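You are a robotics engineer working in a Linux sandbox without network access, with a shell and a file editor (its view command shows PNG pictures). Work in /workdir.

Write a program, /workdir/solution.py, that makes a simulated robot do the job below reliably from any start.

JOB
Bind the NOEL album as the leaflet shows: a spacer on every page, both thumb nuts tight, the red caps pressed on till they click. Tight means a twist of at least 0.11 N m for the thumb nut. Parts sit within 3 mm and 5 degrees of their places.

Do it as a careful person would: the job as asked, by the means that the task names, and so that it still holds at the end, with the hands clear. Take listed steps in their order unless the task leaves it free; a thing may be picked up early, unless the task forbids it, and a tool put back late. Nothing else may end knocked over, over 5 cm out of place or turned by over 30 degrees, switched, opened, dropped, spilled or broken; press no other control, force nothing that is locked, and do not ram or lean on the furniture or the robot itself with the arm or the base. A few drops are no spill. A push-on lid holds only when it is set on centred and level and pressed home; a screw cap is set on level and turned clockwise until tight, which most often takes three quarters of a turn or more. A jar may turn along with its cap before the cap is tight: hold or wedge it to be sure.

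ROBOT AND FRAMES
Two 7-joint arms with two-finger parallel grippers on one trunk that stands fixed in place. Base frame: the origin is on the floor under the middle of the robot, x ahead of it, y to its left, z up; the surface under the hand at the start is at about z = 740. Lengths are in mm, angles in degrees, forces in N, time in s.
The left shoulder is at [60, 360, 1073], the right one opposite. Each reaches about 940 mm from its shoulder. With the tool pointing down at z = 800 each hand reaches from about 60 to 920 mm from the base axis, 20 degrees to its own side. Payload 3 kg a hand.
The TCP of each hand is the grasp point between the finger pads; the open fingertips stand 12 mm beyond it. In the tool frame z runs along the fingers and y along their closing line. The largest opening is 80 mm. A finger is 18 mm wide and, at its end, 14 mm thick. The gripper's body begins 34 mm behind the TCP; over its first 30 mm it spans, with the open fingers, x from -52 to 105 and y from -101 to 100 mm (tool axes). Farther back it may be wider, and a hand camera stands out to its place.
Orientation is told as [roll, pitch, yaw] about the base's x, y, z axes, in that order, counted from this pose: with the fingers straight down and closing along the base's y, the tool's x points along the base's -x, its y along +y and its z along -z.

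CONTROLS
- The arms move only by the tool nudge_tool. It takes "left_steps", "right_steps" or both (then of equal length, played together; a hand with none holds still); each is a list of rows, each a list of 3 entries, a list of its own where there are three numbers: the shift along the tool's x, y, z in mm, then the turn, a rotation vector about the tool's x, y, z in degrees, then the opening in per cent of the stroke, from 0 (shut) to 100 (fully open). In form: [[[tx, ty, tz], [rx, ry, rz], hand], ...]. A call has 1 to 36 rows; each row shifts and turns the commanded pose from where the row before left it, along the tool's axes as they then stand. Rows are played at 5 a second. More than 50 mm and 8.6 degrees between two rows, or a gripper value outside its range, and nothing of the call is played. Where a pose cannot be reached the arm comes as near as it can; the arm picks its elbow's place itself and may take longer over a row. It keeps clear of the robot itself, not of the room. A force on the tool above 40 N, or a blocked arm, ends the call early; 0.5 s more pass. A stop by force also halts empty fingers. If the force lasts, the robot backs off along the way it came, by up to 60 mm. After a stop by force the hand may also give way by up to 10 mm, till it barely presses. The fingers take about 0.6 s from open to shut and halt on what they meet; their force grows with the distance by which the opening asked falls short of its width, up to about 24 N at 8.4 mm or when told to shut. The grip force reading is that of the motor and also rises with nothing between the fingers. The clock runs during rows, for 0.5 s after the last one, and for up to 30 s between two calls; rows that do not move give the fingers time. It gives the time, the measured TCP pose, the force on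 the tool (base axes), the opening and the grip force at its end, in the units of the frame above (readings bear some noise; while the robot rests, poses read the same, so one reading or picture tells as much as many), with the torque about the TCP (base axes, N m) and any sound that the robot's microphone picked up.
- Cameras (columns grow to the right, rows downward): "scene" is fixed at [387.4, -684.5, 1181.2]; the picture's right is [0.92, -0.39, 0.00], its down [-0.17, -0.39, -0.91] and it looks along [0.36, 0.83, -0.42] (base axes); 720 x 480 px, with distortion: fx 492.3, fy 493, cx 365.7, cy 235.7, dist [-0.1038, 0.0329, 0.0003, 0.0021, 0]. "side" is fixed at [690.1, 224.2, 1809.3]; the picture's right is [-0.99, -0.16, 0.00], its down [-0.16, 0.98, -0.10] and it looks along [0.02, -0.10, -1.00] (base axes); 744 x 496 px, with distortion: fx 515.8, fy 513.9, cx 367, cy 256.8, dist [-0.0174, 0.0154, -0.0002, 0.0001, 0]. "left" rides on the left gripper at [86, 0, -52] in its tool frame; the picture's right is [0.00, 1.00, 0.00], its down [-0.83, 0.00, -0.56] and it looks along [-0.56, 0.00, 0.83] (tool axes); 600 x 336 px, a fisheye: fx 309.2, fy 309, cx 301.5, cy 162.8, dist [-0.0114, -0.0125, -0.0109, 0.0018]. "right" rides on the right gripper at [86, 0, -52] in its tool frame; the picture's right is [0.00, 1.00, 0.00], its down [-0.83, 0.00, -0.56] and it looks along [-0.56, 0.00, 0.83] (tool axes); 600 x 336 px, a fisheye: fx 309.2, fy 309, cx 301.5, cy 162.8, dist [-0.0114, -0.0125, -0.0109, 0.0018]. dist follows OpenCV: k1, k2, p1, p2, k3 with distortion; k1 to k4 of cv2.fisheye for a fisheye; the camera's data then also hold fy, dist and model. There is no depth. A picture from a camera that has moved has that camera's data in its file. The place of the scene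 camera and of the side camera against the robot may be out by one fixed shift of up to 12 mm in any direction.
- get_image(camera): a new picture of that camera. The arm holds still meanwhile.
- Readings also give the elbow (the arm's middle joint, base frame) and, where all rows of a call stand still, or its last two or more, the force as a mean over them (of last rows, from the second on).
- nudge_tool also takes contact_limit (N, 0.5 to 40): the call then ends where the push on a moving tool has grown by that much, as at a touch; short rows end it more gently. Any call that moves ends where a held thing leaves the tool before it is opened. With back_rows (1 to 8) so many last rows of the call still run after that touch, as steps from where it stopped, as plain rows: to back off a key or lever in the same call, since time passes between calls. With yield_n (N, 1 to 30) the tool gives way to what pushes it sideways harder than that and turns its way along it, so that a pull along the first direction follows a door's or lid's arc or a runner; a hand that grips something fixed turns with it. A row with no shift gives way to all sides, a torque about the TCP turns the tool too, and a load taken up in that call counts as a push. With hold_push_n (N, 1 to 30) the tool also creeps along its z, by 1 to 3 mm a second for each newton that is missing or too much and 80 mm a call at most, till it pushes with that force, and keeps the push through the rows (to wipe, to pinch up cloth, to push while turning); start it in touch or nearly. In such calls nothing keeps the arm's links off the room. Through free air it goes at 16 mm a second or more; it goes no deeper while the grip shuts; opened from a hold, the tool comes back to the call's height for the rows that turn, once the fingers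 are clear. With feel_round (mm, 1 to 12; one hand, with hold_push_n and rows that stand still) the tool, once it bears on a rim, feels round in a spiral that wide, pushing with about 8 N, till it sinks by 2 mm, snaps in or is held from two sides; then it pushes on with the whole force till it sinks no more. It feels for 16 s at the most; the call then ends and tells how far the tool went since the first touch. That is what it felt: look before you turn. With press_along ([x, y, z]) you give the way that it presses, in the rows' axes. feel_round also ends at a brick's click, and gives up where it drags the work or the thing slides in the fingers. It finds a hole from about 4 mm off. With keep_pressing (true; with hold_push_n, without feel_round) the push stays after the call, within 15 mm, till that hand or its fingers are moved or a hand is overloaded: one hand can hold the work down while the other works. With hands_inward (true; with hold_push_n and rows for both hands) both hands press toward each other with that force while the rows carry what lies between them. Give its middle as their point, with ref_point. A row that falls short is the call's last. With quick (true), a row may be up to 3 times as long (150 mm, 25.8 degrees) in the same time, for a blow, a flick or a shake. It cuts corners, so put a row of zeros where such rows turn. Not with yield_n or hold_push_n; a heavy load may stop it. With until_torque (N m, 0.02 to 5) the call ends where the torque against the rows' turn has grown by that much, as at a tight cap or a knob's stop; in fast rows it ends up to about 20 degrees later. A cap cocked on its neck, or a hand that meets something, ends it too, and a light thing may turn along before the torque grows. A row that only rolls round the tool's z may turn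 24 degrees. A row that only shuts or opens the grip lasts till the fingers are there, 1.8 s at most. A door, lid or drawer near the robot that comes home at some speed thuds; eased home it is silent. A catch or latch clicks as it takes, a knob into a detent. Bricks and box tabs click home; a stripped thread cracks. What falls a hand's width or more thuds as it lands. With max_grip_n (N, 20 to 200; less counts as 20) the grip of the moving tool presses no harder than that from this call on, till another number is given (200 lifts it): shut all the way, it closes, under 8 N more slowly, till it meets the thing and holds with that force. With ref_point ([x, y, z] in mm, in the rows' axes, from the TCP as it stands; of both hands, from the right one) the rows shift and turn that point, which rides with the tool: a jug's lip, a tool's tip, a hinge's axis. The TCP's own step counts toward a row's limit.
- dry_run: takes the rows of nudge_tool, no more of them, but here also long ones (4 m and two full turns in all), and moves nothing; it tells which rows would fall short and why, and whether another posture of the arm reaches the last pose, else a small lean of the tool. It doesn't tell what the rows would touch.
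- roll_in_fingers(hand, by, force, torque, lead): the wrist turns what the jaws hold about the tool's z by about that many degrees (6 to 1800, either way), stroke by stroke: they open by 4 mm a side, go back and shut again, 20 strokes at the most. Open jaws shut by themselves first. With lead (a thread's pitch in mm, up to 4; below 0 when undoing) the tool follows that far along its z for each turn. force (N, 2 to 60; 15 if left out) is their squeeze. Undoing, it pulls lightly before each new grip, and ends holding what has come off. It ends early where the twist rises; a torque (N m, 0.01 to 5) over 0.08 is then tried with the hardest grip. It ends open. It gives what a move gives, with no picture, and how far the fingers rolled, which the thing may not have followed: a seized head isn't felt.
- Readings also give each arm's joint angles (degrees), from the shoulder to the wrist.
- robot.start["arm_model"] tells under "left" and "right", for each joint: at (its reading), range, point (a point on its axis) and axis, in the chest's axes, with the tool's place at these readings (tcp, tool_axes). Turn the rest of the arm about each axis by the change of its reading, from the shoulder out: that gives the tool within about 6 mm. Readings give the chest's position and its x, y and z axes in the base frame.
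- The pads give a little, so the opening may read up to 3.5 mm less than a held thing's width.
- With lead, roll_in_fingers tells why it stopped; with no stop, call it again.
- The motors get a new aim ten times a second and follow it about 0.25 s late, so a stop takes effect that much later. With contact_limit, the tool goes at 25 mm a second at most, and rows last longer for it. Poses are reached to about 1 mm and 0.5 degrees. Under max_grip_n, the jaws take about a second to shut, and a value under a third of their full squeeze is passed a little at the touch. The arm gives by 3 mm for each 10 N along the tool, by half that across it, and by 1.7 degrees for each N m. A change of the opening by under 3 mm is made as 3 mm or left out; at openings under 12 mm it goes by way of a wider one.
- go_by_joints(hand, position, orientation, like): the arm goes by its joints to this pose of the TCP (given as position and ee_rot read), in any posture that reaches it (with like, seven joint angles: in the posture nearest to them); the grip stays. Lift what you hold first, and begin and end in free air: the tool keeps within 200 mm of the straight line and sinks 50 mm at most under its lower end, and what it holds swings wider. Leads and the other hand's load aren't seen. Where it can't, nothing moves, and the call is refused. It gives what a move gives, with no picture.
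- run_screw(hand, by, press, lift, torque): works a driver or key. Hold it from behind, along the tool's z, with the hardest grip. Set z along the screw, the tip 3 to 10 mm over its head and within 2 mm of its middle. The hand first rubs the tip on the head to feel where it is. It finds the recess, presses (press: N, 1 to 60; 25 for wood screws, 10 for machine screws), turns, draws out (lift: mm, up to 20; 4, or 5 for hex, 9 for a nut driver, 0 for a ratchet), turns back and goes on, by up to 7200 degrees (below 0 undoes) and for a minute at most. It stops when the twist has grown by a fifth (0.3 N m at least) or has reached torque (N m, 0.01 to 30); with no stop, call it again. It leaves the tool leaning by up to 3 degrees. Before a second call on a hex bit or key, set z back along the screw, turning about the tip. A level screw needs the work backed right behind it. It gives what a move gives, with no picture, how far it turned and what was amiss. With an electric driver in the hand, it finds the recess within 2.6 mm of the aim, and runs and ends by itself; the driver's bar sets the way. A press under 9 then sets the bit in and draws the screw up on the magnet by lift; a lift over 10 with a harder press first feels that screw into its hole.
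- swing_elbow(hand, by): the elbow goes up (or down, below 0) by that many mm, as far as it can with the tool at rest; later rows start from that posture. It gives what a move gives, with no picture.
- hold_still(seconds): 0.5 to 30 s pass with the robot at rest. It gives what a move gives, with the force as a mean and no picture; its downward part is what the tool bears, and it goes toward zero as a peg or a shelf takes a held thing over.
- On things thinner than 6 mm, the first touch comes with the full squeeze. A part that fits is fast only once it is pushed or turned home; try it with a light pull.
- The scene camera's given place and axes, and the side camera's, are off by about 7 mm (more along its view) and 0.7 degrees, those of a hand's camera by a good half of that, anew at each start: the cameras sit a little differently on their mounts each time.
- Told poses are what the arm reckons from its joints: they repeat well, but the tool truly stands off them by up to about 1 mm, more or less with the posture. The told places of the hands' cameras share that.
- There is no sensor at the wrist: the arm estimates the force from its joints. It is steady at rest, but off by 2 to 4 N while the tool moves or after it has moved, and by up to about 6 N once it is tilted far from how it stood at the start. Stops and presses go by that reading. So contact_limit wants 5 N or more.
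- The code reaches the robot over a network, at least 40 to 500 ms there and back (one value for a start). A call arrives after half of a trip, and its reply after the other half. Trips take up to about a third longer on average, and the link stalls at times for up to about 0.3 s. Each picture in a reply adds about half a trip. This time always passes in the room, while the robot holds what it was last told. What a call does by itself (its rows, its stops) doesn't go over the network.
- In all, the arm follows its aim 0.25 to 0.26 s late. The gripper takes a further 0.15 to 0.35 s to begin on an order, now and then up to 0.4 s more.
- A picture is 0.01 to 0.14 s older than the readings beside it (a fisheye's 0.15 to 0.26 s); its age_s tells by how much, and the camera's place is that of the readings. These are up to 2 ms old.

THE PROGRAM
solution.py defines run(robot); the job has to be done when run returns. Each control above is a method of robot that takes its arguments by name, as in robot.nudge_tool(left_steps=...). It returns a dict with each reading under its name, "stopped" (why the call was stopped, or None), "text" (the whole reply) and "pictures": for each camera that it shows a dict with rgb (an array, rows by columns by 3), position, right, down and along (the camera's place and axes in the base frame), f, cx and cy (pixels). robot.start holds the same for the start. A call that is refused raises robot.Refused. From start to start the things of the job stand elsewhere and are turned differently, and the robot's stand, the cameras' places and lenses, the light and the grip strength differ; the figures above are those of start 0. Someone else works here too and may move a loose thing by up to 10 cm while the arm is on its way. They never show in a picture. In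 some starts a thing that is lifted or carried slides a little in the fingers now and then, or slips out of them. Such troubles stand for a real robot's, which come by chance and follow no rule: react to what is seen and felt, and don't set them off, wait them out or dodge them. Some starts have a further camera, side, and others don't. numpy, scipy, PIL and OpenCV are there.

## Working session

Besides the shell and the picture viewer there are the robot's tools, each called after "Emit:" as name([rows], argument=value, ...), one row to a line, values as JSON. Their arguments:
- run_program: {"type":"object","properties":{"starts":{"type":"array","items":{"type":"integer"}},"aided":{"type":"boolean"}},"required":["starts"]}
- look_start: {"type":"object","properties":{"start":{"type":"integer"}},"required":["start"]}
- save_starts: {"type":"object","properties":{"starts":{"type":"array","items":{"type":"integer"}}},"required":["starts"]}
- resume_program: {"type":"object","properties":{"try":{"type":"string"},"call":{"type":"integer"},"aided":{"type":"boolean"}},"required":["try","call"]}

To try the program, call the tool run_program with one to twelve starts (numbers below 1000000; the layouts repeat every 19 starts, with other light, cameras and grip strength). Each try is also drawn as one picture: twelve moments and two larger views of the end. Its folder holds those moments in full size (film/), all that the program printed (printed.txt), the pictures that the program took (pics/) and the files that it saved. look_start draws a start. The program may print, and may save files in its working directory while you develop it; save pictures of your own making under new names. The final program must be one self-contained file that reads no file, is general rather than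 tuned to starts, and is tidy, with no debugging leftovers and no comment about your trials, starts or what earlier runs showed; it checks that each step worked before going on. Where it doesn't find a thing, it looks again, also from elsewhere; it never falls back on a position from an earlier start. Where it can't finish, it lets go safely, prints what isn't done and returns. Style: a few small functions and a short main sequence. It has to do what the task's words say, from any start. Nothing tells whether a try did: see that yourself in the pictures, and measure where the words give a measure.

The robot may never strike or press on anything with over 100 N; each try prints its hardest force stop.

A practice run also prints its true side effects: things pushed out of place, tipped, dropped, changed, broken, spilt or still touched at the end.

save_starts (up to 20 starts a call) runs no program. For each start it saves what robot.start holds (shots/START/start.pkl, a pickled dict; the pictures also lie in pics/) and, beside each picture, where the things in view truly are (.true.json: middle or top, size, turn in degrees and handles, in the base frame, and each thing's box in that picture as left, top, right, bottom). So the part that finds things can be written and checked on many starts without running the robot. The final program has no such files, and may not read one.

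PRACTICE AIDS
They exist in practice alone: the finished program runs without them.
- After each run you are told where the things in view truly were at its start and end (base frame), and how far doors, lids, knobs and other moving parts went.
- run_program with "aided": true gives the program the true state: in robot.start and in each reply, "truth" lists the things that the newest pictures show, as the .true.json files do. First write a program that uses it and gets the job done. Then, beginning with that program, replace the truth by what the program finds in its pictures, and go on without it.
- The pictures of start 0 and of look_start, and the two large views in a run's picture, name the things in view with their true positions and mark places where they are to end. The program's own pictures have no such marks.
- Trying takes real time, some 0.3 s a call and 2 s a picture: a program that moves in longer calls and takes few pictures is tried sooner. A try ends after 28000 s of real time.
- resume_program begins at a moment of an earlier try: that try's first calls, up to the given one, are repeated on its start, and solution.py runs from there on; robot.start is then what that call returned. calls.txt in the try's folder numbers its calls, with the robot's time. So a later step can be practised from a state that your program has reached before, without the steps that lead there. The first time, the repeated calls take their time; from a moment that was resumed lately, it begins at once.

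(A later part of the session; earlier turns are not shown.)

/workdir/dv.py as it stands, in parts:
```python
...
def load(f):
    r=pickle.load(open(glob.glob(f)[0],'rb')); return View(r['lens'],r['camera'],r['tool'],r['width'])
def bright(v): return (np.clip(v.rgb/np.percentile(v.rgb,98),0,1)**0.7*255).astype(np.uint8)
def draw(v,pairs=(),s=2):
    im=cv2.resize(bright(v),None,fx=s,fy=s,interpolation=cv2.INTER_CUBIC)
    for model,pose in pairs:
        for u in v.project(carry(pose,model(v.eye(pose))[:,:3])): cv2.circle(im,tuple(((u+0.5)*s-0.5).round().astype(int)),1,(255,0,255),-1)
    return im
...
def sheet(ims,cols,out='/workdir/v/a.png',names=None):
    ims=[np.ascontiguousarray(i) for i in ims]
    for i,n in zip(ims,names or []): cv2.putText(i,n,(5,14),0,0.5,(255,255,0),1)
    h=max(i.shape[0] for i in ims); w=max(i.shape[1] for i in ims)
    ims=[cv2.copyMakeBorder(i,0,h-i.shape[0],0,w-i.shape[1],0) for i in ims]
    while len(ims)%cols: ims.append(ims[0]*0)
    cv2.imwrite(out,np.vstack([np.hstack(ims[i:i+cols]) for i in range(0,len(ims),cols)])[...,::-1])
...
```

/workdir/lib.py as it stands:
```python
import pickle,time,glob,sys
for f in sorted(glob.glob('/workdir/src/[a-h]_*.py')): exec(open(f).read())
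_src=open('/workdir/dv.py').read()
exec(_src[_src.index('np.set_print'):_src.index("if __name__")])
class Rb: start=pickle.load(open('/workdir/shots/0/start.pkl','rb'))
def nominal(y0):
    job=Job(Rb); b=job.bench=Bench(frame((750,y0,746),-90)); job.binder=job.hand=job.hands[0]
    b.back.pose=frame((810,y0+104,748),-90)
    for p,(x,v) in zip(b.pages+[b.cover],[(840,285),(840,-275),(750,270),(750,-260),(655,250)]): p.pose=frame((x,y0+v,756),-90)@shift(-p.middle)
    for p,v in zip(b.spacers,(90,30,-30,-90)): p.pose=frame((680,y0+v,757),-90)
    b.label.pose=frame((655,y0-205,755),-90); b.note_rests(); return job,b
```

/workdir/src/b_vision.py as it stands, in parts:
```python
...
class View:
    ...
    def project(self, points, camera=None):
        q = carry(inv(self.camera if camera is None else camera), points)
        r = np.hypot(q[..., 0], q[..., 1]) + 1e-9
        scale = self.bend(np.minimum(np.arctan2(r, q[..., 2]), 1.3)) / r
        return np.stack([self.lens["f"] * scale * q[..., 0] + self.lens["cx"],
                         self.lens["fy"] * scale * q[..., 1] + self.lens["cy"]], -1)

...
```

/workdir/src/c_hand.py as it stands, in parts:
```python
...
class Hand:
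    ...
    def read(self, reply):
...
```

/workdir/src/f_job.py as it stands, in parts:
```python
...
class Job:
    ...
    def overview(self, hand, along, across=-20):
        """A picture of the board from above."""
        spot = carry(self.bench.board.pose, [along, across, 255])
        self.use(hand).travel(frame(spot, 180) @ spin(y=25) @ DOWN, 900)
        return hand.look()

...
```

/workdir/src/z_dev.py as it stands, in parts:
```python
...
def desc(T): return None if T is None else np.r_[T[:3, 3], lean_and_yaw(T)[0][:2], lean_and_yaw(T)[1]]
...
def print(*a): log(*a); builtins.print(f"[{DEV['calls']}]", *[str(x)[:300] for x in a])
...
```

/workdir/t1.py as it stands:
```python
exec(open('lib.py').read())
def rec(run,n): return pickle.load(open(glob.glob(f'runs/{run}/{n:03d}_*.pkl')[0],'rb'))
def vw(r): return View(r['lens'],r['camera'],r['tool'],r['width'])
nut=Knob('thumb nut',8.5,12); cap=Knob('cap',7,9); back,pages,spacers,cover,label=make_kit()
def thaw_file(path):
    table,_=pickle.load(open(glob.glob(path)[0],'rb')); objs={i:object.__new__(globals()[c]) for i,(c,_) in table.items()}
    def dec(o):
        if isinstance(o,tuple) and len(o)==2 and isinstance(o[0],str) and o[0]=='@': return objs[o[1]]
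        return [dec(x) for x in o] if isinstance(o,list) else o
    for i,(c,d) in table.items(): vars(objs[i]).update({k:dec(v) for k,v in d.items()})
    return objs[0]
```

Emit:
run_program(starts=[0,2,4,5,6,7,9,11,13,15,16,17])

```text
start 0: the program ran to its end; ended at 572 s after 314 calls; force stops 0; side effects: none; picture: runs/015_start0/film.png
truly, at the start (base frame, mm): album page middle [840.0, 420.0, 756.0], turned -90.0 degrees; spacer strip middle [680.0, 225.0, 755.0], turned -90.0 degrees; album page middle [840.0, -140.0, 756.0], turned -90.0 degrees; spacer strip middle [680.0, 165.0, 755.0], turned -90.0 degrees; album page middle [750.0, 405.0, 756.0], turned -90.0 degrees; spacer strip middle [680.0, 105.0, 755.0], turned -90.0 degrees; album page middle [750.0, -125.0, 756.0], turned -90.0 degrees; spacer strip middle [680.0, 45.0, 755.0], turned -90.0 degrees; plaid front cover middle [655.0, 385.0, 758.0], turned -90.0 degrees; label plate middle [655.0, -70.0, 754.0], turned -90.0 degrees; thumb nut middle [692.0, -298.0, 748.0], turned 28.0 degrees; brad cap middle [575.0, -187.0, 744.0], turned 163.0 degrees; thumb nut middle [579.0, -289.0, 746.0], turned -10.0 degrees; brad cap middle [724.0, -5.0, 750.0], turned -113.0 degrees; project board middle [750.0, 135.0, 746.0], turned -90.0 degrees; album back cover middle [810.0, 135.0, 765.0], turned -90.0 degrees
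truly, at the end (base frame, mm): album page middle [810.0, 137.0, 752.0], turned -91.0 degrees; spacer strip middle [811.0, 239.0, 753.0], turned -90.0 degrees; album page middle [811.0, 153.0, 759.0], turned -90.0 degrees; spacer strip middle [811.0, 239.0, 760.0], turned -91.0 degrees; album page middle [812.0, 169.0, 765.0], turned -90.0 degrees; spacer strip middle [811.0, 239.0, 766.0], turned -90.0 degrees; album page middle [811.0, 184.0, 771.0], turned -90.0 degrees; spacer strip middle [811.0, 238.0, 773.0], turned -90.0 degrees; plaid front cover middle [811.0, 200.0, 780.0], turned -90.0 degrees; label plate middle [655.0, -70.0, 754.0], turned -90.0 degrees; thumb nut middle [692.0, -298.0, 748.0], turned 28.0 degrees; brad cap middle [575.0, -187.0, 744.0], turned 163.0 degrees; thumb nut middle [579.0, -289.0, 746.0], turned -10.0 degrees; brad cap middle [724.0, -5.0, 750.0], turned -113.0 degrees; project board middle [750.0, 135.0, 746.0], turned -90.0 degrees; tea towel middle [922.0, -445.0, 761.0], its own corners [[1002.0, -554.0, 748.0], [925.0, -531.0, 748.0], [803.0, -364.0, 741.0], [987.0, -478.0, 773.0]], 20% lying open
[73] Mishap: stopped in row 4 (right hand): the held thing left the tool; the commanded pose is now the measured one
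[144] Mishap: stopped in row 5 (left hand): the held thing left the tool; the commanded pose is now the measured one
[188] Mishap: the spacer does not lie in its seat
[283] Mishap: there is no way to take the thumb nut
[287] Mishap: there is no way to take the thumb nut
[291] Mishap: there is no way to take the thumb nut
[295] Mishap: there is no way to take the thumb nut
[299] Mishap: there is no way to take the thumb nut
[303] Mishap: there is no way to take the thumb nut
[307] Mishap: there is no way to take the thumb nut
[311] Mishap: there is no way to take the thumb nut
[314] Not done: thumb nut, thumb nut, label, cap, cap

start 2: the program ran to its end; ended at 426 s after 239 calls; force stops 0; side effects: none; picture: runs/015_start2/film.png
truly, at the start (base frame, mm): album page middle [840.0, 420.0, 756.0], turned -90.0 degrees; spacer strip middle [680.0, 225.0, 755.0], turned -90.0 degrees; album page middle [840.0, -140.0, 756.0], turned -90.0 degrees; spacer strip middle [680.0, 165.0, 755.0], turned -90.0 degrees; album page middle [750.0, 405.0, 756.0], turned -90.0 degrees; spacer strip middle [680.0, 105.0, 755.0], turned -90.0 degrees; album page middle [750.0, -125.0, 756.0], turned -90.0 degrees; spacer strip middle [680.0, 45.0, 755.0], turned -90.0 degrees; plaid front cover middle [655.0, 385.0, 758.0], turned -90.0 degrees; label plate middle [655.0, -70.0, 754.0], turned -90.0 degrees; thumb nut middle [588.0, -264.0, 746.0], turned -70.0 degrees; brad cap middle [654.0, -179.0, 750.0], turned -54.0 degrees; thumb nut middle [595.0, -309.0, 746.0], turned -139.0 degrees; brad cap middle [712.0, -252.0, 750.0], turned 81.0 degrees; project board middle [750.0, 135.0, 746.0], turned -90.0 degrees; album back cover middle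 [810.0, 135.0, 765.0], turned -90.0 degrees
truly, at the end (base frame, mm): album page middle [840.0, 420.0, 756.0], turned -90.0 degrees; spacer strip middle [680.0, 225.0, 755.0], turned -90.0 degrees; album page middle [840.0, -140.0, 756.0], turned -90.0 degrees; spacer strip middle [680.0, 165.0, 755.0], turned -90.0 degrees; album page middle [750.0, 405.0, 756.0], turned -90.0 degrees; spacer strip middle [680.0, 105.0, 755.0], turned -90.0 degrees; album page middle [750.0, -125.0, 756.0], turned -90.0 degrees; spacer strip middle [680.0, 45.0, 755.0], turned -90.0 degrees; plaid front cover middle [655.0, 385.0, 758.0], turned -90.0 degrees; label plate middle [655.0, -70.0, 754.0], turned -90.0 degrees; thumb nut middle [588.0, -264.0, 746.0], turned -70.0 degrees; brad cap middle [654.0, -179.0, 750.0], turned -54.0 degrees; thumb nut middle [595.0, -309.0, 746.0], turned -139.0 degrees; brad cap middle [712.0, -252.0, 750.0], turned 81.0 degrees; project board middle [750.0, 135.0, 746.0], turned -90.0 degrees; tea towel middle [922.0, -445.0, 761.0], its own corners [[1003.0, -554.0, 748.0], [925.0, -531.0, 748.0], [803.0, -363.0, 741.0], [987.0, -478.0, 773.0]], 20% lying open
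[26] Mishap: the left camera could not be calibrated
[56] Mishap: the left camera could not be calibrated
[86] Mishap: the left camera could not be calibrated
[116] Mishap: the left camera could not be calibrated
[146] Mishap: the left camera could not be calibrated
[176] Mishap: the left camera could not be calibrated
[206] Mishap: the left camera could not be calibrated
[236] Mishap: the left camera could not be calibrated
[239] Not done: page L, spacer, page E, spacer, page O, spacer, page N, spacer, front cover, thumb nut, thumb nut, label, cap, cap

start 4: the program ran to its end; ended at 809 s after 469 calls; force stops 0; side effects: none; picture: runs/015_start4/film.png
truly, at the start (base frame, mm): album page middle [840.0, 320.0, 756.0], turned -90.0 degrees; spacer strip middle [680.0, 125.0, 755.0], turned -90.0 degrees; album page middle [840.0, -240.0, 756.0], turned -90.0 degrees; spacer strip middle [680.0, 65.0, 755.0], turned -90.0 degrees; album page middle [750.0, 305.0, 756.0], turned -90.0 degrees; spacer strip middle [680.0, 5.0, 755.0], turned -90.0 degrees; album page middle [750.0, -225.0, 756.0], turned -90.0 degrees; spacer strip middle [680.0, -55.0, 755.0], turned -90.0 degrees; plaid front cover middle [655.0, 285.0, 758.0], turned -90.0 degrees; label plate middle [655.0, -170.0, 754.0], turned -90.0 degrees; thumb nut middle [575.0, -388.0, 746.0], turned -69.0 degrees; brad cap middle [755.0, -320.0, 750.0], turned 127.0 degrees; thumb nut middle [714.0, -345.0, 752.0], turned -120.0 degrees; brad cap middle [659.0, -340.0, 750.0], turned 124.0 degrees; project board middle [750.0, 35.0, 746.0], turned -90.0 degrees; album back cover middle [810.0, 35.0, 765.0], turned -90.0 degrees
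truly, at the end (base frame, mm): album page middle [811.0, 38.0, 752.0], turned -90.0 degrees; spacer strip middle [812.0, 140.0, 753.0], turned -90.0 degrees; album page middle [813.0, 54.0, 759.0], turned -89.0 degrees; spacer strip middle [812.0, 140.0, 760.0], turned -89.0 degrees; album page middle [813.0, 70.0, 765.0], turned -90.0 degrees; spacer strip middle [812.0, 140.0, 766.0], turned -90.0 degrees; album page middle [812.0, 86.0, 771.0], turned -90.0 degrees; spacer strip middle [812.0, 140.0, 773.0], turned -91.0 degrees; plaid front cover middle [812.0, 101.0, 780.0], turned -91.0 degrees; label plate middle [655.0, -170.0, 754.0], turned -90.0 degrees; thumb nut middle [575.0, -388.0, 746.0], turned -69.0 degrees; brad cap middle [756.0, -320.0, 750.0], turned 127.0 degrees; thumb nut middle [791.0, 140.0, 784.0], turned 8.0 degrees; brad cap middle [697.0, -280.0, 750.0], turned 121.0 degrees; tea towel middle [922.0, -545.0, 761.0], its own corners [[1003.0, -654.0, 748.0], [925.0, -631.0, 748.0], [803.0, -463.0, 741.0], [987.0, -578.0, 773.0]], 20% lying open
[438] Mishap: there is no way to take the thumb nut
[442] Mishap: there is no way to take the thumb nut
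[446] Mishap: there is no way to take the thumb nut
[450] Mishap: there is no way to take the thumb nut
[454] Mishap: there is no way to take the thumb nut
[458] Mishap: there is no way to take the thumb nut
[462] Mishap: there is no way to take the thumb nut
[466] Mishap: there is no way to take the thumb nut
[469] Not done: thumb nut, label, cap, cap

start 5: the program ran to its end; ended at 196 s after 96 calls; force stops 0; side effects: none; picture: runs/015_start5/film.png
truly, at the start (base frame, mm): album page middle [840.0, 270.0, 756.0], turned -90.0 degrees; spacer strip middle [680.0, 75.0, 755.0], turned -90.0 degrees; album page middle [840.0, -290.0, 756.0], turned -90.0 degrees; spacer strip middle [680.0, 15.0, 755.0], turned -90.0 degrees; album page middle [750.0, 255.0, 756.0], turned -90.0 degrees; spacer strip middle [680.0, -45.0, 755.0], turned -90.0 degrees; album page middle [750.0, -275.0, 756.0], turned -90.0 degrees; spacer strip middle [680.0, -105.0, 755.0], turned -90.0 degrees; plaid front cover middle [655.0, 235.0, 758.0], turned -90.0 degrees; label plate middle [655.0, -220.0, 754.0], turned -90.0 degrees; thumb nut middle [575.0, -321.0, 746.0], turned -147.0 degrees; brad cap middle [737.0, -408.0, 750.0], turned 127.0 degrees; thumb nut middle [698.0, -383.0, 752.0], turned 36.0 degrees; brad cap middle [695.0, -202.0, 750.0], turned 145.0 degrees; project board middle [750.0, -15.0, 746.0], turned -90.0 degrees; album back cover middle [810.0, -15.0, 765.0], turned -90.0 degrees
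truly, at the end (base frame, mm): album page middle [810.0, -13.0, 752.0], turned -90.0 degrees; spacer strip middle [680.0, 75.0, 755.0], turned -90.0 degrees; album page middle [840.0, -290.0, 756.0], turned -90.0 degrees; spacer strip middle [680.0, 15.0, 755.0], turned -90.0 degrees; album page middle [750.0, 255.0, 756.0], turned -90.0 degrees; spacer strip middle [680.0, -45.0, 755.0], turned -90.0 degrees; album page middle [750.0, -275.0, 756.0], turned -90.0 degrees; spacer strip middle [680.0, -105.0, 755.0], turned -90.0 degrees; plaid front cover middle [655.0, 235.0, 758.0], turned -90.0 degrees; label plate middle [655.0, -220.0, 754.0], turned -90.0 degrees; thumb nut middle [575.0, -321.0, 746.0], turned -147.0 degrees; brad cap middle [737.0, -408.0, 750.0], turned 127.0 degrees; thumb nut middle [698.0, -383.0, 752.0], turned 36.0 degrees; brad cap middle [629.0, 151.0, 750.0], turned 145.0 degrees; tea towel middle [922.0, -595.0, 761.0], its own corners [[1002.0, -704.0, 748.0], [925.0, -681.0, 748.0], [803.0, -514.0, 741.0], [987.0, -628.0, 773.0]], 20% lying open
[52] Mishap: the page L does not lie in its seat
[69] Mishap: there is no way to take the page L
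[73] Mishap: there is no way to take the page L
[77] Mishap: there is no way to take the page L
[81] Mishap: there is no way to take the page L
[85] Mishap: there is no way to take the page L
[89] Mishap: there is no way to take the page L
[93] Mishap: there is no way to take the page L
[96] Not done: page L, spacer, page E, spacer, page O, spacer, page N, spacer, front cover, thumb nut, thumb nut, label, cap, cap

start 6: the program ran to its end; ended at 548 s after 309 calls; force stops 0; side effects: none; picture: runs/015_start6/film.png
truly, at the start (base frame, mm): album page middle [840.0, 320.0, 756.0], turned -90.0 degrees; spacer strip middle [680.0, 125.0, 755.0], turned -90.0 degrees; album page middle [840.0, -240.0, 756.0], turned -90.0 degrees; spacer strip middle [680.0, 65.0, 755.0], turned -90.0 degrees; album page middle [750.0, 305.0, 756.0], turned -90.0 degrees; spacer strip middle [680.0, 5.0, 755.0], turned -90.0 degrees; album page middle [750.0, -225.0, 756.0], turned -90.0 degrees; spacer strip middle [680.0, -55.0, 755.0], turned -90.0 degrees; plaid front cover middle [655.0, 285.0, 758.0], turned -90.0 degrees; label plate middle [655.0, -170.0, 754.0], turned -90.0 degrees; thumb nut middle [576.0, -358.0, 746.0], turned 123.0 degrees; brad cap middle [745.0, -79.0, 750.0], turned -11.0 degrees; thumb nut middle [728.0, -413.0, 746.0], turned 103.0 degrees; brad cap middle [759.0, -124.0, 750.0], turned -3.0 degrees; project board middle [750.0, 35.0, 746.0], turned -90.0 degrees; album back cover middle [810.0, 35.0, 765.0], turned -90.0 degrees
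truly, at the end (base frame, mm): album page middle [810.0, 36.0, 752.0], turned -90.0 degrees; spacer strip middle [810.0, 138.0, 753.0], turned -90.0 degrees; album page middle [810.0, 52.0, 759.0], turned -90.0 degrees; spacer strip middle [810.0, 139.0, 760.0], turned -90.0 degrees; album page middle [810.0, 68.0, 765.0], turned -90.0 degrees; spacer strip middle [810.0, 138.0, 766.0], turned -90.0 degrees; album page middle [810.0, 84.0, 771.0], turned -90.0 degrees; spacer strip middle [810.0, 139.0, 773.0], turned -90.0 degrees; plaid front cover middle [811.0, 100.0, 780.0], turned -90.0 degrees; label plate middle [655.0, -170.0, 754.0], turned -90.0 degrees; thumb nut middle [576.0, -358.0, 746.0], turned 123.0 degrees; brad cap middle [629.0, 6.0, 750.0], turned -11.0 degrees; thumb nut middle [820.0, -435.0, 746.0], turned 102.0 degrees; brad cap middle [759.0, -124.0, 750.0], turned -3.0 degrees; tea towel middle [922.0, -545.0, 761.0], its own corners [[1002.0, -654.0, 748.0], [925.0, -631.0, 748.0], [803.0, -464.0, 741.0], [987.0, -578.0, 773.0]], 20% lying open
[35] Mishap: the posts were not found
[278] Mishap: there is no way to take the thumb nut
[282] Mishap: there is no way to take the thumb nut
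[286] Mishap: there is no way to take the thumb nut
[290] Mishap: there is no way to take the thumb nut
[294] Mishap: there is no way to take the thumb nut
[298] Mishap: there is no way to take the thumb nut
[302] Mishap: there is no way to take the thumb nut
[306] Mishap: there is no way to take the thumb nut
[309] Not done: thumb nut, thumb nut, label, cap, cap

start 7: the program ran to its end; ended at 746 s after 453 calls; force stops 0; side effects: none; picture: runs/015_start7/film.png
truly, at the start (base frame, mm): album page middle [840.0, 320.0, 756.0], turned -90.0 degrees; spacer strip middle [680.0, 125.0, 755.0], turned -90.0 degrees; album page middle [840.0, -240.0, 756.0], turned -90.0 degrees; spacer strip middle [680.0, 65.0, 755.0], turned -90.0 degrees; album page middle [750.0, 305.0, 756.0], turned -90.0 degrees; spacer strip middle [680.0, 5.0, 755.0], turned -90.0 degrees; album page middle [750.0, -225.0, 756.0], turned -90.0 degrees; spacer strip middle [680.0, -55.0, 755.0], turned -90.0 degrees; plaid front cover middle [655.0, 285.0, 758.0], turned -90.0 degrees; label plate middle [655.0, -170.0, 754.0], turned -90.0 degrees; thumb nut middle [667.0, -357.0, 752.0], turned 90.0 degrees; brad cap middle [579.0, -343.0, 744.0], turned 25.0 degrees; thumb nut middle [586.0, -380.0, 746.0], turned -43.0 degrees; brad cap middle [750.0, -376.0, 750.0], turned 145.0 degrees; project board middle [750.0, 35.0, 746.0], turned -90.0 degrees; album back cover middle [810.0, 35.0, 765.0], turned -90.0 degrees
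truly, at the end (base frame, mm): album page middle [806.0, 38.0, 752.0], turned -91.0 degrees; spacer strip middle [807.0, 140.0, 753.0], turned -91.0 degrees; album page middle [806.0, 54.0, 759.0], turned -90.0 degrees; spacer strip middle [807.0, 139.0, 760.0], turned -91.0 degrees; album page middle [806.0, 69.0, 765.0], turned -91.0 degrees; spacer strip middle [807.0, 139.0, 766.0], turned -91.0 degrees; album page middle [806.0, 85.0, 772.0], turned -91.0 degrees; spacer strip middle [807.0, 139.0, 773.0], turned -91.0 degrees; plaid front cover middle [805.0, 102.0, 780.0], turned -92.0 degrees; label plate middle [654.0, -170.0, 754.0], turned -90.0 degrees; thumb nut middle [786.0, 140.0, 784.0], turned -40.0 degrees; brad cap middle [579.0, -343.0, 744.0], turned 25.0 degrees; thumb nut middle [573.0, -439.0, 746.0], turned -49.0 degrees; brad cap middle [749.0, -376.0, 750.0], turned 145.0 degrees; tea towel middle [922.0, -545.0, 761.0], its own corners [[1003.0, -654.0, 748.0], [925.0, -631.0, 748.0], [803.0, -463.0, 741.0], [987.0, -578.0, 773.0]], 20% lying open
[91] Mishap: stopped in row 4 (left hand): the held thing left the tool; the commanded pose is now the measured one
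[147] Mishap: stopped in row 5 (left hand): the held thing left the tool; the commanded pose is now the measured one
[422] Mishap: there is no way to take the thumb nut
[426] Mishap: there is no way to take the thumb nut
[430] Mishap: there is no way to take the thumb nut
[434] Mishap: there is no way to take the thumb nut
[438] Mishap: there is no way to take the thumb nut
[442] Mishap: there is no way to take the thumb nut
[446] Mishap: there is no way to take the thumb nut
[450] Mishap: there is no way to take the thumb nut
[453] Not done: thumb nut, label, cap, cap

start 9: the program ran to its end; ended at 1138 s after 679 calls; force stops 0; side effects: none; picture: runs/015_start9/film.png
truly, at the start (base frame, mm): album page middle [840.0, 320.0, 756.0], turned -90.0 degrees; spacer strip middle [680.0, 125.0, 755.0], turned -90.0 degrees; album page middle [840.0, -240.0, 756.0], turned -90.0 degrees; spacer strip middle [680.0, 65.0, 755.0], turned -90.0 degrees; album page middle [750.0, 305.0, 756.0], turned -90.0 degrees; spacer strip middle [680.0, 5.0, 755.0], turned -90.0 degrees; album page middle [750.0, -225.0, 756.0], turned -90.0 degrees; spacer strip middle [680.0, -55.0, 755.0], turned -90.0 degrees; plaid front cover middle [655.0, 285.0, 758.0], turned -90.0 degrees; label plate middle [655.0, -170.0, 754.0], turned -90.0 degrees; thumb nut middle [742.0, -59.0, 752.0], turned -151.0 degrees; brad cap middle [728.0, -105.0, 750.0], turned -135.0 degrees; thumb nut middle [615.0, -291.0, 752.0], turned 131.0 degrees; brad cap middle [650.0, -357.0, 750.0], turned 134.0 degrees
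truly, at the end (base frame, mm): album page middle [802.0, 38.0, 752.0], turned -89.0 degrees; spacer strip middle [801.0, 140.0, 753.0], turned -90.0 degrees; album page middle [801.0, 54.0, 759.0], turned -90.0 degrees; spacer strip middle [800.0, 140.0, 760.0], turned -90.0 degrees; album page middle [800.0, 70.0, 765.0], turned -90.0 degrees; spacer strip middle [801.0, 140.0, 766.0], turned -90.0 degrees; album page middle [799.0, 86.0, 771.0], turned -91.0 degrees; spacer strip middle [800.0, 140.0, 773.0], turned -91.0 degrees; plaid front cover middle [799.0, 102.0, 780.0], turned -92.0 degrees; label plate middle [798.0, 87.0, 779.0], turned -92.0 degrees; thumb nut middle [780.0, 140.0, 784.0], turned -102.0 degrees; brad cap middle [799.0, 108.0, 785.0], turned 164.0 degrees; thumb nut middle [822.0, 140.0, 784.0], turned -107.0 degrees; brad cap middle [798.0, 66.0, 785.0], turned 63.0 degrees; tea towel middle [922.0, -545.0, 761.0], its own corners [[1003.0, -654.0, 748.0], [925.0, -631.0, 748.0], [803.0, -463.0, 741.0], [987.0, -578.0, 773.0]], 20% lying open
[86] Mishap: stopped in row 4 (right hand): the held thing left the tool; the commanded pose is now the measured one
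[679] The album is bound.

start 11: the program ran to its end; ended at 936 s after 458 calls; force stops 0; side effects: none; picture: runs/015_start11/film.png
truly, at the start (base frame, mm): album page middle [840.0, 320.0, 756.0], turned -90.0 degrees; spacer strip middle [680.0, 125.0, 755.0], turned -90.0 degrees; album page middle [840.0, -240.0, 756.0], turned -90.0 degrees; spacer strip middle [680.0, 65.0, 755.0], turned -90.0 degrees; album page middle [750.0, 305.0, 756.0], turned -90.0 degrees; spacer strip middle [680.0, 5.0, 755.0], turned -90.0 degrees; album page middle [750.0, -225.0, 756.0], turned -90.0 degrees; spacer strip middle [680.0, -55.0, 755.0], turned -90.0 degrees; plaid front cover middle [655.0, 285.0, 758.0], turned -90.0 degrees; label plate middle [655.0, -170.0, 754.0], turned -90.0 degrees; thumb nut middle [578.0, -309.0, 746.0], turned 75.0 degrees; brad cap middle [744.0, -108.0, 750.0], turned 112.0 degrees; thumb nut middle [586.0, -380.0, 748.0], turned -75.0 degrees; brad cap middle [782.0, -333.0, 750.0], turned 77.0 degrees; project board middle [750.0, 35.0, 746.0], turned -90.0 degrees; album back cover middle [810.0, 35.0, 765.0], turned -90.0 degrees
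truly, at the end (base frame, mm): album page middle [810.0, 36.0, 752.0], turned -91.0 degrees; spacer strip middle [812.0, 138.0, 753.0], turned -91.0 degrees; album page middle [811.0, 52.0, 759.0], turned -91.0 degrees; spacer strip middle [812.0, 137.0, 760.0], turned -90.0 degrees; album page middle [811.0, 68.0, 765.0], turned -90.0 degrees; spacer strip middle [812.0, 137.0, 766.0], turned -90.0 degrees; album page middle [812.0, 84.0, 771.0], turned -91.0 degrees; spacer strip middle [812.0, 137.0, 773.0], turned -91.0 degrees; plaid front cover middle [812.0, 99.0, 780.0], turned -91.0 degrees; label plate middle [656.0, -170.0, 754.0], turned -90.0 degrees; thumb nut middle [578.0, -309.0, 746.0], turned 75.0 degrees; brad cap middle [745.0, -108.0, 750.0], turned 112.0 degrees; thumb nut middle [791.0, 138.0, 784.0], turned -18.0 degrees; brad cap middle [783.0, -333.0, 750.0], turned 77.0 degrees; tea towel middle [922.0, -545.0, 761.0], its own corners [[1003.0, -654.0, 748.0], [925.0, -631.0, 748.0], [803.0, -463.0, 741.0], [987.0, -578.0, 773.0]], 20% lying open
[260] Mishap: the thumb nut slid in the fingers
[427] Mishap: there is no way to take the thumb nut
[431] Mishap: there is no way to take the thumb nut
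[435] Mishap: there is no way to take the thumb nut
[439] Mishap: there is no way to take the thumb nut
[443] Mishap: there is no way to take the thumb nut
[447] Mishap: there is no way to take the thumb nut
[451] Mishap: there is no way to take the thumb nut
[455] Mishap: there is no way to take the thumb nut
[458] Not done: thumb nut, label, cap, cap

start 13: the program ran to its end; ended at 997 s after 556 calls; force stops 0; side effects: none; picture: runs/015_start13/film.png
truly, at the start (base frame, mm): album page middle [840.0, 320.0, 756.0], turned -90.0 degrees; spacer strip middle [680.0, 125.0, 755.0], turned -90.0 degrees; album page middle [840.0, -240.0, 756.0], turned -90.0 degrees; spacer strip middle [680.0, 65.0, 755.0], turned -90.0 degrees; album page middle [750.0, 305.0, 756.0], turned -90.0 degrees; spacer strip middle [680.0, 5.0, 755.0], turned -90.0 degrees; album page middle [750.0, -225.0, 756.0], turned -90.0 degrees; spacer strip middle [680.0, -55.0, 755.0], turned -90.0 degrees; plaid front cover middle [655.0, 285.0, 758.0], turned -90.0 degrees; label plate middle [655.0, -170.0, 754.0], turned -90.0 degrees; thumb nut middle [610.0, -355.0, 752.0], turned 38.0 degrees; brad cap middle [676.0, -226.0, 750.0], turned -37.0 degrees; thumb nut middle [653.0, -381.0, 752.0], turned 40.0 degrees; brad cap middle [602.0, -293.0, 750.0], turned 101.0 degrees; project board middle [750.0, 35.0, 746.0], turned -90.0 degrees; album back cover middle [810.0, 35.0, 765.0], turned -90.0 degrees
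truly, at the end (base frame, mm): album page middle [799.0, 39.0, 752.0], turned -88.0 degrees; spacer strip middle [795.0, 141.0, 753.0], turned -88.0 degrees; album page middle [798.0, 55.0, 759.0], turned -88.0 degrees; spacer strip middle [795.0, 141.0, 760.0], turned -88.0 degrees; album page middle [797.0, 71.0, 765.0], turned -88.0 degrees; spacer strip middle [795.0, 141.0, 766.0], turned -88.0 degrees; album page middle [797.0, 87.0, 771.0], turned -88.0 degrees; spacer strip middle [795.0, 141.0, 773.0], turned -88.0 degrees; plaid front cover middle [794.0, 103.0, 780.0], turned -91.0 degrees; label plate middle [794.0, 88.0, 779.0], turned -91.0 degrees; thumb nut middle [816.0, 142.0, 784.0], turned -83.0 degrees; brad cap middle [669.0, -227.0, 750.0], turned -36.0 degrees; thumb nut middle [774.0, 140.0, 784.0], turned -81.0 degrees; brad cap middle [596.0, -295.0, 750.0], turned 102.0 degrees; tea towel middle [922.0, -545.0, 761.0], its own corners [[1003.0, -654.0, 748.0], [925.0, -631.0, 748.0], [803.0, -463.0, 741.0], [987.0, -578.0, 773.0]], 20% lying open
[525] Mishap: there is no way to take the cap
[529] Mishap: there is no way to take the cap
[533] Mishap: there is no way to take the cap
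[537] Mishap: there is no way to take the cap
[541] Mishap: there is no way to take the cap
[545] Mishap: there is no way to take the cap
[549] Mishap: there is no way to take the cap
[553] Mishap: there is no way to take the cap
[556] Not done: cap, cap

start 15: the program ran to its end; ended at 1125 s after 597 calls; force stops 0; side effects: none; picture: runs/015_start15/film.png
truly, at the start (base frame, mm): album page middle [840.0, 320.0, 756.0], turned -90.0 degrees; spacer strip middle [680.0, 125.0, 755.0], turned -90.0 degrees; album page middle [840.0, -240.0, 756.0], turned -90.0 degrees; spacer strip middle [680.0, 65.0, 755.0], turned -90.0 degrees; album page middle [750.0, 305.0, 756.0], turned -90.0 degrees; spacer strip middle [680.0, 5.0, 755.0], turned -90.0 degrees; album page middle [750.0, -225.0, 756.0], turned -90.0 degrees; spacer strip middle [680.0, -55.0, 755.0], turned -90.0 degrees; plaid front cover middle [655.0, 285.0, 758.0], turned -90.0 degrees; label plate middle [655.0, -170.0, 754.0], turned -90.0 degrees; thumb nut middle [754.0, -364.0, 752.0], turned -85.0 degrees; brad cap middle [756.0, -78.0, 750.0], turned -9.0 degrees; thumb nut middle [674.0, -374.0, 752.0], turned 63.0 degrees; brad cap middle [694.0, -114.0, 750.0], turned -59.0 degrees; project board middle [750.0, 35.0, 746.0], turned -90.0 degrees; album back cover middle [810.0, 35.0, 765.0], turned -90.0 degrees
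truly, at the end (base frame, mm): album page middle [807.0, 40.0, 752.0], turned -90.0 degrees; spacer strip middle [806.0, 143.0, 753.0], turned -90.0 degrees; album page middle [807.0, 56.0, 759.0], turned -90.0 degrees; spacer strip middle [806.0, 143.0, 760.0], turned -90.0 degrees; album page middle [806.0, 73.0, 765.0], turned -90.0 degrees; spacer strip middle [806.0, 143.0, 766.0], turned -91.0 degrees; album page middle [805.0, 88.0, 771.0], turned -90.0 degrees; spacer strip middle [805.0, 143.0, 773.0], turned -91.0 degrees; plaid front cover middle [805.0, 105.0, 780.0], turned -91.0 degrees; label plate middle [804.0, 90.0, 779.0], turned -91.0 degrees; thumb nut middle [785.0, 143.0, 784.0], turned 19.0 degrees; brad cap middle [805.0, 111.0, 785.0], turned -128.0 degrees; thumb nut middle [827.0, 143.0, 784.0], turned 166.0 degrees; brad cap middle [804.0, 69.0, 785.0], turned -130.0 degrees; tea towel middle [922.0, -545.0, 761.0], its own corners [[1003.0, -654.0, 748.0], [925.0, -631.0, 748.0], [803.0, -463.0, 741.0], [987.0, -578.0, 773.0]], 20% lying open
[597] The album is bound.

start 16: the program ran to its end; ended at 424 s after 274 calls; force stops 0; side effects: none; picture: runs/015_start16/film.png
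truly, at the start (base frame, mm): album page middle [840.0, 320.0, 756.0], turned -90.0 degrees; spacer strip middle [680.0, 125.0, 755.0], turned -90.0 degrees; album page middle [840.0, -240.0, 756.0], turned -90.0 degrees; spacer strip middle [680.0, 65.0, 755.0], turned -90.0 degrees; album page middle [750.0, 305.0, 756.0], turned -90.0 degrees; spacer strip middle [680.0, 5.0, 755.0], turned -90.0 degrees; album page middle [750.0, -225.0, 756.0], turned -90.0 degrees; spacer strip middle [680.0, -55.0, 755.0], turned -90.0 degrees; plaid front cover middle [655.0, 285.0, 758.0], turned -90.0 degrees; label plate middle [655.0, -170.0, 754.0], turned -90.0 degrees; thumb nut middle [602.0, -378.0, 752.0], turned -31.0 degrees; brad cap middle [696.0, -152.0, 750.0], turned 20.0 degrees; thumb nut middle [730.0, -129.0, 752.0], turned -91.0 degrees; brad cap middle [740.0, -90.0, 750.0], turned -137.0 degrees; project board middle [750.0, 35.0, 746.0], turned -90.0 degrees; album back cover middle [810.0, 35.0, 765.0], turned -90.0 degrees
truly, at the end (base frame, mm): album page middle [810.0, 38.0, 752.0], turned -91.0 degrees; spacer strip middle [810.0, 140.0, 753.0], turned -90.0 degrees; album page middle [811.0, 54.0, 761.0], turned -90.0 degrees; spacer strip middle [811.0, 112.0, 757.0], turned -90.0 degrees; album page middle [750.0, 305.0, 756.0], turned -90.0 degrees; spacer strip middle [680.0, 5.0, 755.0], turned -90.0 degrees; album page middle [750.0, -225.0, 756.0], turned -90.0 degrees; spacer strip middle [680.0, -55.0, 755.0], turned -90.0 degrees; plaid front cover middle [655.0, 285.0, 758.0], turned -90.0 degrees; label plate middle [655.0, -170.0, 754.0], turned -90.0 degrees; thumb nut middle [602.0, -378.0, 752.0], turned -31.0 degrees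; brad cap middle [696.0, -152.0, 750.0], turned 20.0 degrees; thumb nut middle [730.0, -129.0, 752.0], turned -91.0 degrees; brad cap middle [740.0, -90.0, 750.0], turned -137.0 degrees; tea towel middle [922.0, -545.0, 761.0], its own corners [[1003.0, -654.0, 748.0], [925.0, -631.0, 748.0], [803.0, -463.0, 741.0], [987.0, -578.0, 773.0]], 20% lying open
[105] Mishap: the page E does not lie in its seat
[125] Mishap: the page E does not lie in its seat
[149] Mishap: the page E does not lie in its seat
[174] Mishap: the page E does not lie in its seat
[201] Mishap: the page E does not lie in its seat
[224] Mishap: the page E does not lie in its seat
[244] Mishap: the page E does not lie in its seat
[271] Mishap: the page E does not lie in its seat
[274] Not done: page E, spacer, page O, spacer, page N, spacer, front cover, thumb nut, thumb nut, label, cap, cap

start 17: the program ran to its end; ended at 1253 s after 576 calls; force stops 0; side effects: none; picture: runs/015_start17/film.png
truly, at the start (base frame, mm): album page middle [840.0, 320.0, 756.0], turned -90.0 degrees; spacer strip middle [680.0, 125.0, 755.0], turned -90.0 degrees; album page middle [840.0, -240.0, 756.0], turned -90.0 degrees; spacer strip middle [680.0, 65.0, 755.0], turned -90.0 degrees; album page middle [750.0, 305.0, 756.0], turned -90.0 degrees; spacer strip middle [680.0, 5.0, 755.0], turned -90.0 degrees; album page middle [750.0, -225.0, 756.0], turned -90.0 degrees; spacer strip middle [680.0, -55.0, 755.0], turned -90.0 degrees; plaid front cover middle [655.0, 285.0, 758.0], turned -90.0 degrees; label plate middle [655.0, -170.0, 754.0], turned -90.0 degrees; thumb nut middle [762.0, -354.0, 752.0], turned -162.0 degrees; brad cap middle [742.0, -72.0, 750.0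], turned 96.0 degrees; thumb nut middle [703.0, -104.0, 752.0], turned 84.0 degrees; brad cap middle [717.0, -412.0, 744.0], turned 83.0 degrees; project board middle [750.0, 35.0, 746.0], turned -90.0 degrees; album back cover middle [810.0, 35.0, 765.0], turned -90.0 degrees
truly, at the end (base frame, mm): album page middle [801.0, 38.0, 752.0], turned -89.0 degrees; spacer strip middle [799.0, 140.0, 753.0], turned -89.0 degrees; album page middle [801.0, 54.0, 759.0], turned -89.0 degrees; spacer strip middle [799.0, 140.0, 760.0], turned -89.0 degrees; album page middle [800.0, 70.0, 765.0], turned -89.0 degrees; spacer strip middle [799.0, 140.0, 766.0], turned -89.0 degrees; album page middle [800.0, 86.0, 771.0], turned -89.0 degrees; spacer strip middle [799.0, 140.0, 773.0], turned -89.0 degrees; plaid front cover middle [797.0, 103.0, 780.0], turned -92.0 degrees; label plate middle [797.0, 88.0, 779.0], turned -92.0 degrees; thumb nut middle [820.0, 141.0, 784.0], turned 76.0 degrees; brad cap middle [798.0, 109.0, 785.0], turned 25.0 degrees; thumb nut middle [778.0, 140.0, 784.0], turned -43.0 degrees; brad cap middle [796.0, 67.0, 785.0], turned 12.0 degrees; tea towel middle [922.0, -545.0, 761.0], its own corners [[1002.0, -654.0, 748.0], [925.0, -631.0, 748.0], [803.0, -464.0, 741.0], [987.0, -578.0, 773.0]], 20% lying open
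[138] Mishap: the page O does not lie in its seat
[576] The album is bound.
```

```bash
cd /workdir; cat >> t1.py <<'E'
def last(run): return thaw_file(sorted(glob.glob(f'runs/{run}/state_*.pkl'),key=lambda f:int(f.split('_')[-1][:-4]))[-1])
E
python3 - <<'E'
exec(open('t1.py').read())
for s in (0,4,6,7,11,13):
    j=last(f'015_start{s}'); b=j.bench
    print(s,'board',desc(b.board.pose)[[0,1,5]],[None if k.pose is None else desc(k.pose)[[0,1,2,3,4]].round(0).tolist() for k in b.knobs])
im=cv2.imread('runs/015_start13/film.png'); print(im.shape)
cv2.imwrite('v/a.png',im[-int(im.shape[0]*0.42):])
E
for s in 0 5 16 17; do grep -B2 "does not lie" runs/015_start$s/log.txt | grep measure_seated | head -3; done
```

```text
0 board [748.97 135.07 -89.99] [[688.0, -293.0, 749.0, 79.0, 43.0], [576.0, -290.0, 740.0, 0.0, 0.0], [724.0, -6.0, 746.0, 0.0, 0.0], [579.0, -188.0, 740.0, 0.0, 0.0]]
4 board [749.7   33.6  -90.21] [[791.0, 139.0, 778.0, 0.0, 0.0], [850.0, 92.0, 746.0, 0.0, 0.0], [755.0, -322.0, 746.0, 0.0, 0.0], [659.0, -341.0, 746.0, 0.0, 0.0]]
6 board [749.6   35.66 -90.2 ] [[747.0, -290.0, 754.0, -1.0, 90.0], [578.0, -352.0, 740.0, 0.0, 0.0], [629.0, 6.0, 746.0, 0.0, 0.0], [759.0, -123.0, 746.0, 0.0, 0.0]]
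7 board [748.1   34.05 -89.78] [[785.0, 141.0, 778.0, 0.0, 0.0], [842.0, -26.0, 746.0, 0.0, 0.0], [751.0, -375.0, 746.0, 0.0, 0.0], [582.0, -344.0, 740.0, 0.0, 0.0]]
11 board [751.52  32.81 -90.07] [[791.0, 135.0, 778.0, 0.0, 0.0], [765.0, 135.0, 755.0, 90.0, 0.0], [747.0, -109.0, 746.0, 0.0, 0.0], [783.0, -335.0, 746.0, 0.0, 0.0]]
13 board [738.68  35.57 -88.63] [[773.0, 142.0, 778.0, 0.0, 0.0], [815.0, 141.0, 779.0, 0.0, 0.0], [595.0, -293.0, 740.0, 0.0, 0.0], None]
(1000, 1280, 3)
[188]   #58 measure_seated [ 1.37 -0.37  4.43 -0.07 -0.01  0.06] 0.39
[52]   #20 measure_seated [-1.34 -0.5   2.6   0.01  0.4  -0.08] 0.73
[105]   #34 measure_seated [ 0.43  0.06  4.37 -0.2   0.87  0.01] 0.77
[125]   #40 measure_seated [-0.09  0.43  4.7  -0.13  0.68 -0.03] 0.77
[149]   #46 measure_seated [-0.13  0.58  4.51 -0.14  0.75 -0.24] 0.77
[138]   #43 measure_seated [-2.13 -2.28  2.96 -0.02  0.54  1.22] 0.48
```

View /workdir/v/a.png

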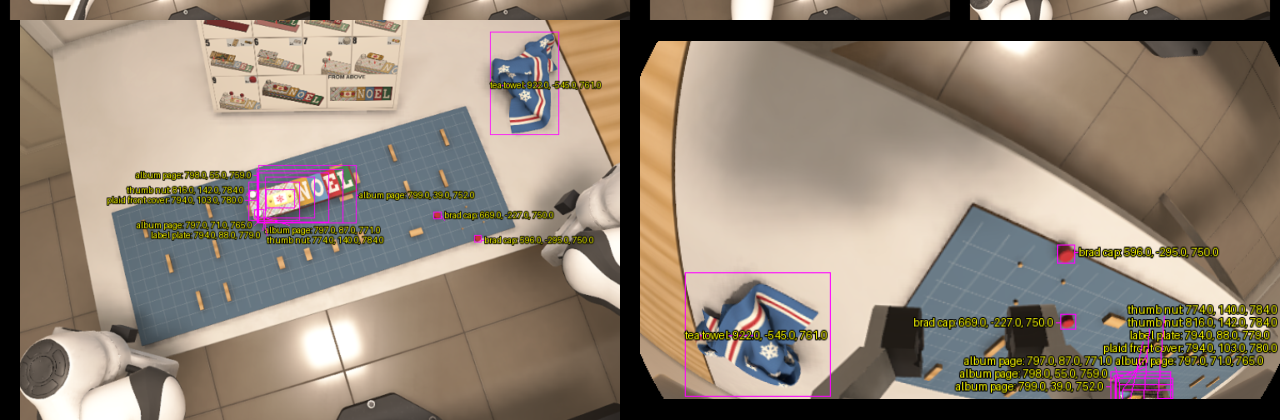

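```bash
cd /workdir && for s in 4 6 7 11; do echo "== $s"; grep -n "located\|  #[0-9]* knob" runs/015_start$s/log.txt | cut -c1-130 | head -14; ls runs/015_start$s/*overview.pkl | head -14 | xargs -n1 basename | cut -c1-3 | tr '\n' ' '; echo; done
python3 - <<'E'
exec(open('t1.py').read())
ims=[];names=[]
for s,pts in {4:[(575,-388,746),(714,-345,752)],6:[(576,-358,746),(728,-413,746)],7:[(586,-380,746),(667,-357,752)],11:[(578,-309,746),(586,-380,748)],0:[(692,-298,748),(579,-289,746)]}.items():
    fs=sorted(glob.glob(f'runs/015_start{s}/*overview.pkl'))[:2]
    for p in pts:
        for f in fs:
            v=load(f); u=v.project(np.array(p,float)).round().astype(int); im=np.pad(bright(v),((40,40),(40,40),(0,0)))
            u=np.clip(u,0,[599,335]); ims.append(cv2.resize(im[u[1]+10:u[1]+70,u[0]+10:u[0]+70],None,fx=2.5,fy=2.5,interpolation=cv2.INTER_CUBIC)); names.append(f'{s} {u}')
sheet(ims,8,names=names)
E
```

```text
== 4
181:[231]   #67 knob [ 714.55 -344.58  746.37   -0.     -0.     -0.  ] was [ 715.43 -345.32  746.  ]
187:[244]   #70 knob [628.92   4.32 746.28  -0.    -0.    -0.  ] was [629.58   4.97 746.  ]
263:[427]   #89 knob None was [804.32 422.47 746.  ]
264:[431]   located thumb nut [849.48 150.61 746.     0.     0.     0.  ] near [804.32 422.47 746.  ]
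265:[433]   #92 knob None was [849.48 150.61 746.  ]
266:[438]   located thumb nut [850.24  93.62 746.     0.     0.     0.  ] near [849.48 150.61 746.  ]
006 007 013 014 088 090 091 093 094 095 096 097 098 099 
== 6
276:[260]   #84 knob None was [ 727.5  -413.13  740.  ]
277:[264]   located thumb nut [ 754.59 -278.4   746.      0.      0.      0.  ] near [ 727.5  -413.13  740.  ]
278:[266]   #87 knob [ 747.12 -289.71  754.39   -1.4    89.99    0.89] was [ 754.59 -278.4   746.  ]
279:[268]   #88 knob [744.35 -78.45 745.64   0.     0.     0.  ] was [744.45 -78.29 746.  ]
006 007 013 014 017 023 024 030 031 085 086 091 092 093 
== 7
128:[99]   located page E [674.77  96.3  760.33  -0.63   2.76 -89.22] near [679.18  55.93 791.97]
178:[155]   located page O [754.74 358.94 756.22  -2.8    1.9  -90.06] near [767.79 259.44 806.27]
240:[259]   #77 knob [ 667.23 -357.75  746.4     0.     -0.     -0.14] was [ 667.61 -357.73  746.  ]
245:[272]   #80 knob [627.87   7.04 746.26  -0.    -0.    -0.14] was [628.85   5.71 746.  ]
302:[406]   #95 knob None was [ 583.31 -383.68  740.  ]
303:[410]   located thumb nut [ 744.29 -279.12  746.      0.      0.      0.  ] near [ 583.31 -383.68  740.  ]
304:[412]   #98 knob None was [ 744.29 -279.12  746.  ]
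305:[416]   located thumb nut [818.   -93.06 746.     0.     0.     0.  ] near [ 744.29 -279.12  746.  ]
306:[418]   #101 knob None was [818.   -93.06 746.  ]
307:[422]   located thumb nut [840.44 -24.99 746.     0.     0.     0.  ] near [818.   -93.06 746.  ]
006 007 013 014 031 032 033 046 047 048 094 096 097 099 
== 11
178:[227]   #67 knob [ 592.15 -377.74  748.52   23.82  -86.79 -164.65] was [ 591.53 -378.07  740.  ]
179:[229]   #68 knob [ 592.59 -377.78  748.25   24.55  -86.58 -164.17] was [ 592.15 -377.74  748.52]
184:[242]   #71 knob None was [630.48   4.53 746.  ]
185:[246]   located thumb nut [630.77  45.16 746.     0.     0.     0.  ] near [630.48   4.53 746.  ]
186:[248]   #74 knob [625.93  46.87 746.24  -0.    -0.    -0.  ] was [630.77  45.16 746.  ]
200:[270]   #80 knob [630.73  46.66 746.24   0.    -0.    -0.04] was [625.77  45.52 746.24]
268:[427]   #97 knob [765.11 134.4  754.55  90.     0.37 -89.77] was [773.45 135.12 746.  ]
006 007 013 014 072 073 079 096 098 099 100 101 102 103 
```

View /workdir/v/a.png

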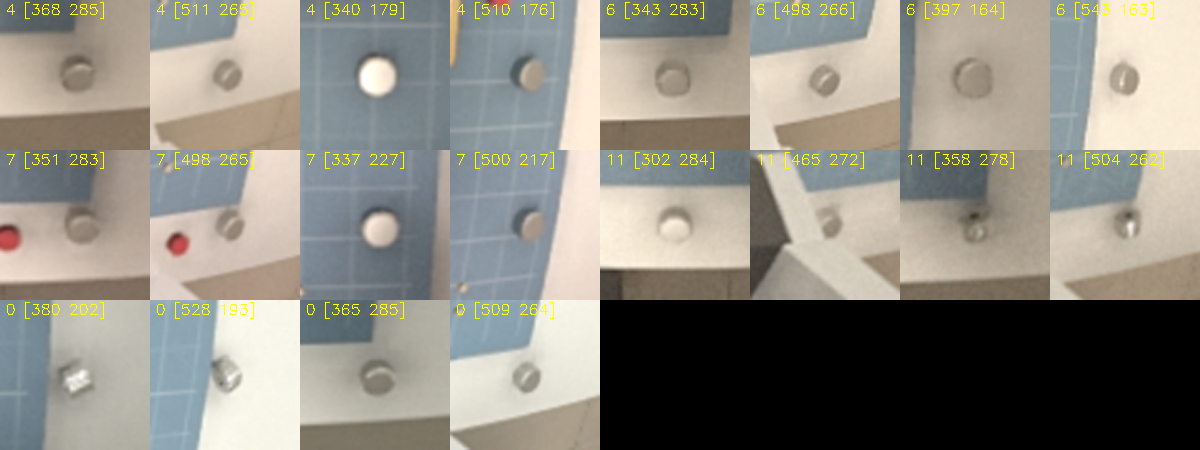

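```bash
cd /workdir && ls shots | tr '\n' ' '; ls shots/4 shots/4/pics; python3 -c "
import json,glob
d=json.load(open(glob.glob('shots/4/pics/*side*.true.json')[0] if glob.glob('shots/4/pics/*side*.true.json') else glob.glob('shots/4/pics/*.true.json')[0])); print(type(d)); print(json.dumps(d)[:1500])"
python3 - <<'E'
exec(open('t1.py').read())
ims=[];names=[]
for s,n in ((4,89),(4,92),(6,87),(7,98),(7,95),(11,97),(11,71),(11,67),(11,74)):
    r=rec(f'015_start{s}',n); ims.append(draw(vw(r),(),0.7)); names.append(f'{s} {n}')
sheet(ims,3,names=names)
E
```

```text
0 1 10 11 12 13 14 15 16 17 18 2 3 4 5 6 7 8 9 shots/4:
pics
start.pkl

shots/4/pics:
000_left.json
000_left.png
000_left.true.json
000_right.json
000_right.png
000_right.true.json
000_scene.json
000_scene.png
000_scene.true.json
000_side.json
000_side.png
000_side.true.json
<class 'dict'>
{"time_s": 0.0, "things": [{"name": "album page", "centre": [840.0, 320.0, 756.0], "size": [228.0, 60.0, 6.0], "yaw": -90.0, "tilt": 0, "foot_top_z": [753.0, 759.0], "box": [219, 112, 316, 184]}, {"name": "spacer strip", "centre": [680.0, 125.0, 755.0], "size": [24.0, 60.0, 4.0], "yaw": -90.0, "tilt": 0, "foot_top_z": [753.0, 757.0], "box": [278, 237, 304, 266]}, {"name": "album page", "centre": [840.0, -240.0, 756.0], "size": [196.0, 60.0, 6.0], "yaw": -90.0, "tilt": 0, "foot_top_z": [753.0, 759.0], "box": [436, 253, 536, 331]}, {"name": "spacer strip", "centre": [680.0, 65.0, 755.0], "size": [24.0, 60.0, 4.0], "yaw": -90.0, "tilt": 0, "foot_top_z": [753.0, 757.0], "box": [301, 253, 328, 283]}, {"name": "album page", "centre": [750.0, 305.0, 756.0], "size": [164.0, 60.0, 6.0], "yaw": -90.0, "tilt": 0, "foot_top_z": [753.0, 759.0], "box": [208, 151, 284, 211]}, {"name": "spacer strip", "centre": [680.0, 5.0, 755.0], "size":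 [24.0, 60.0, 4.0], "yaw": -90.0, "tilt": 0, "foot_top_z": [753.0, 757.0], "box": [325, 269, 351, 299]}, {"name": "album page", "centre": [750.0, -225.0, 756.0], "size": [132.0, 60.0, 6.0], "yaw": -90.0, "tilt": 0, "foot_top_z": [753.0, 759.0], "box": [419, 292, 491, 354]}, {"name": "spacer strip", "centre": [680.0, -55.0, 755.0], "size": [24.0, 60.0, 4.0], "yaw": -90.0, "tilt": 0, "foot_top_z": [753.0, 757.0], "box": [349, 287, 376, 317]}, {"name": "plaid front cover", "centre": [655.0, 285.0, 758.0], "size": [100.0, 60.0, 10.0], "yaw": -90.0, "tilt": 0, "
```

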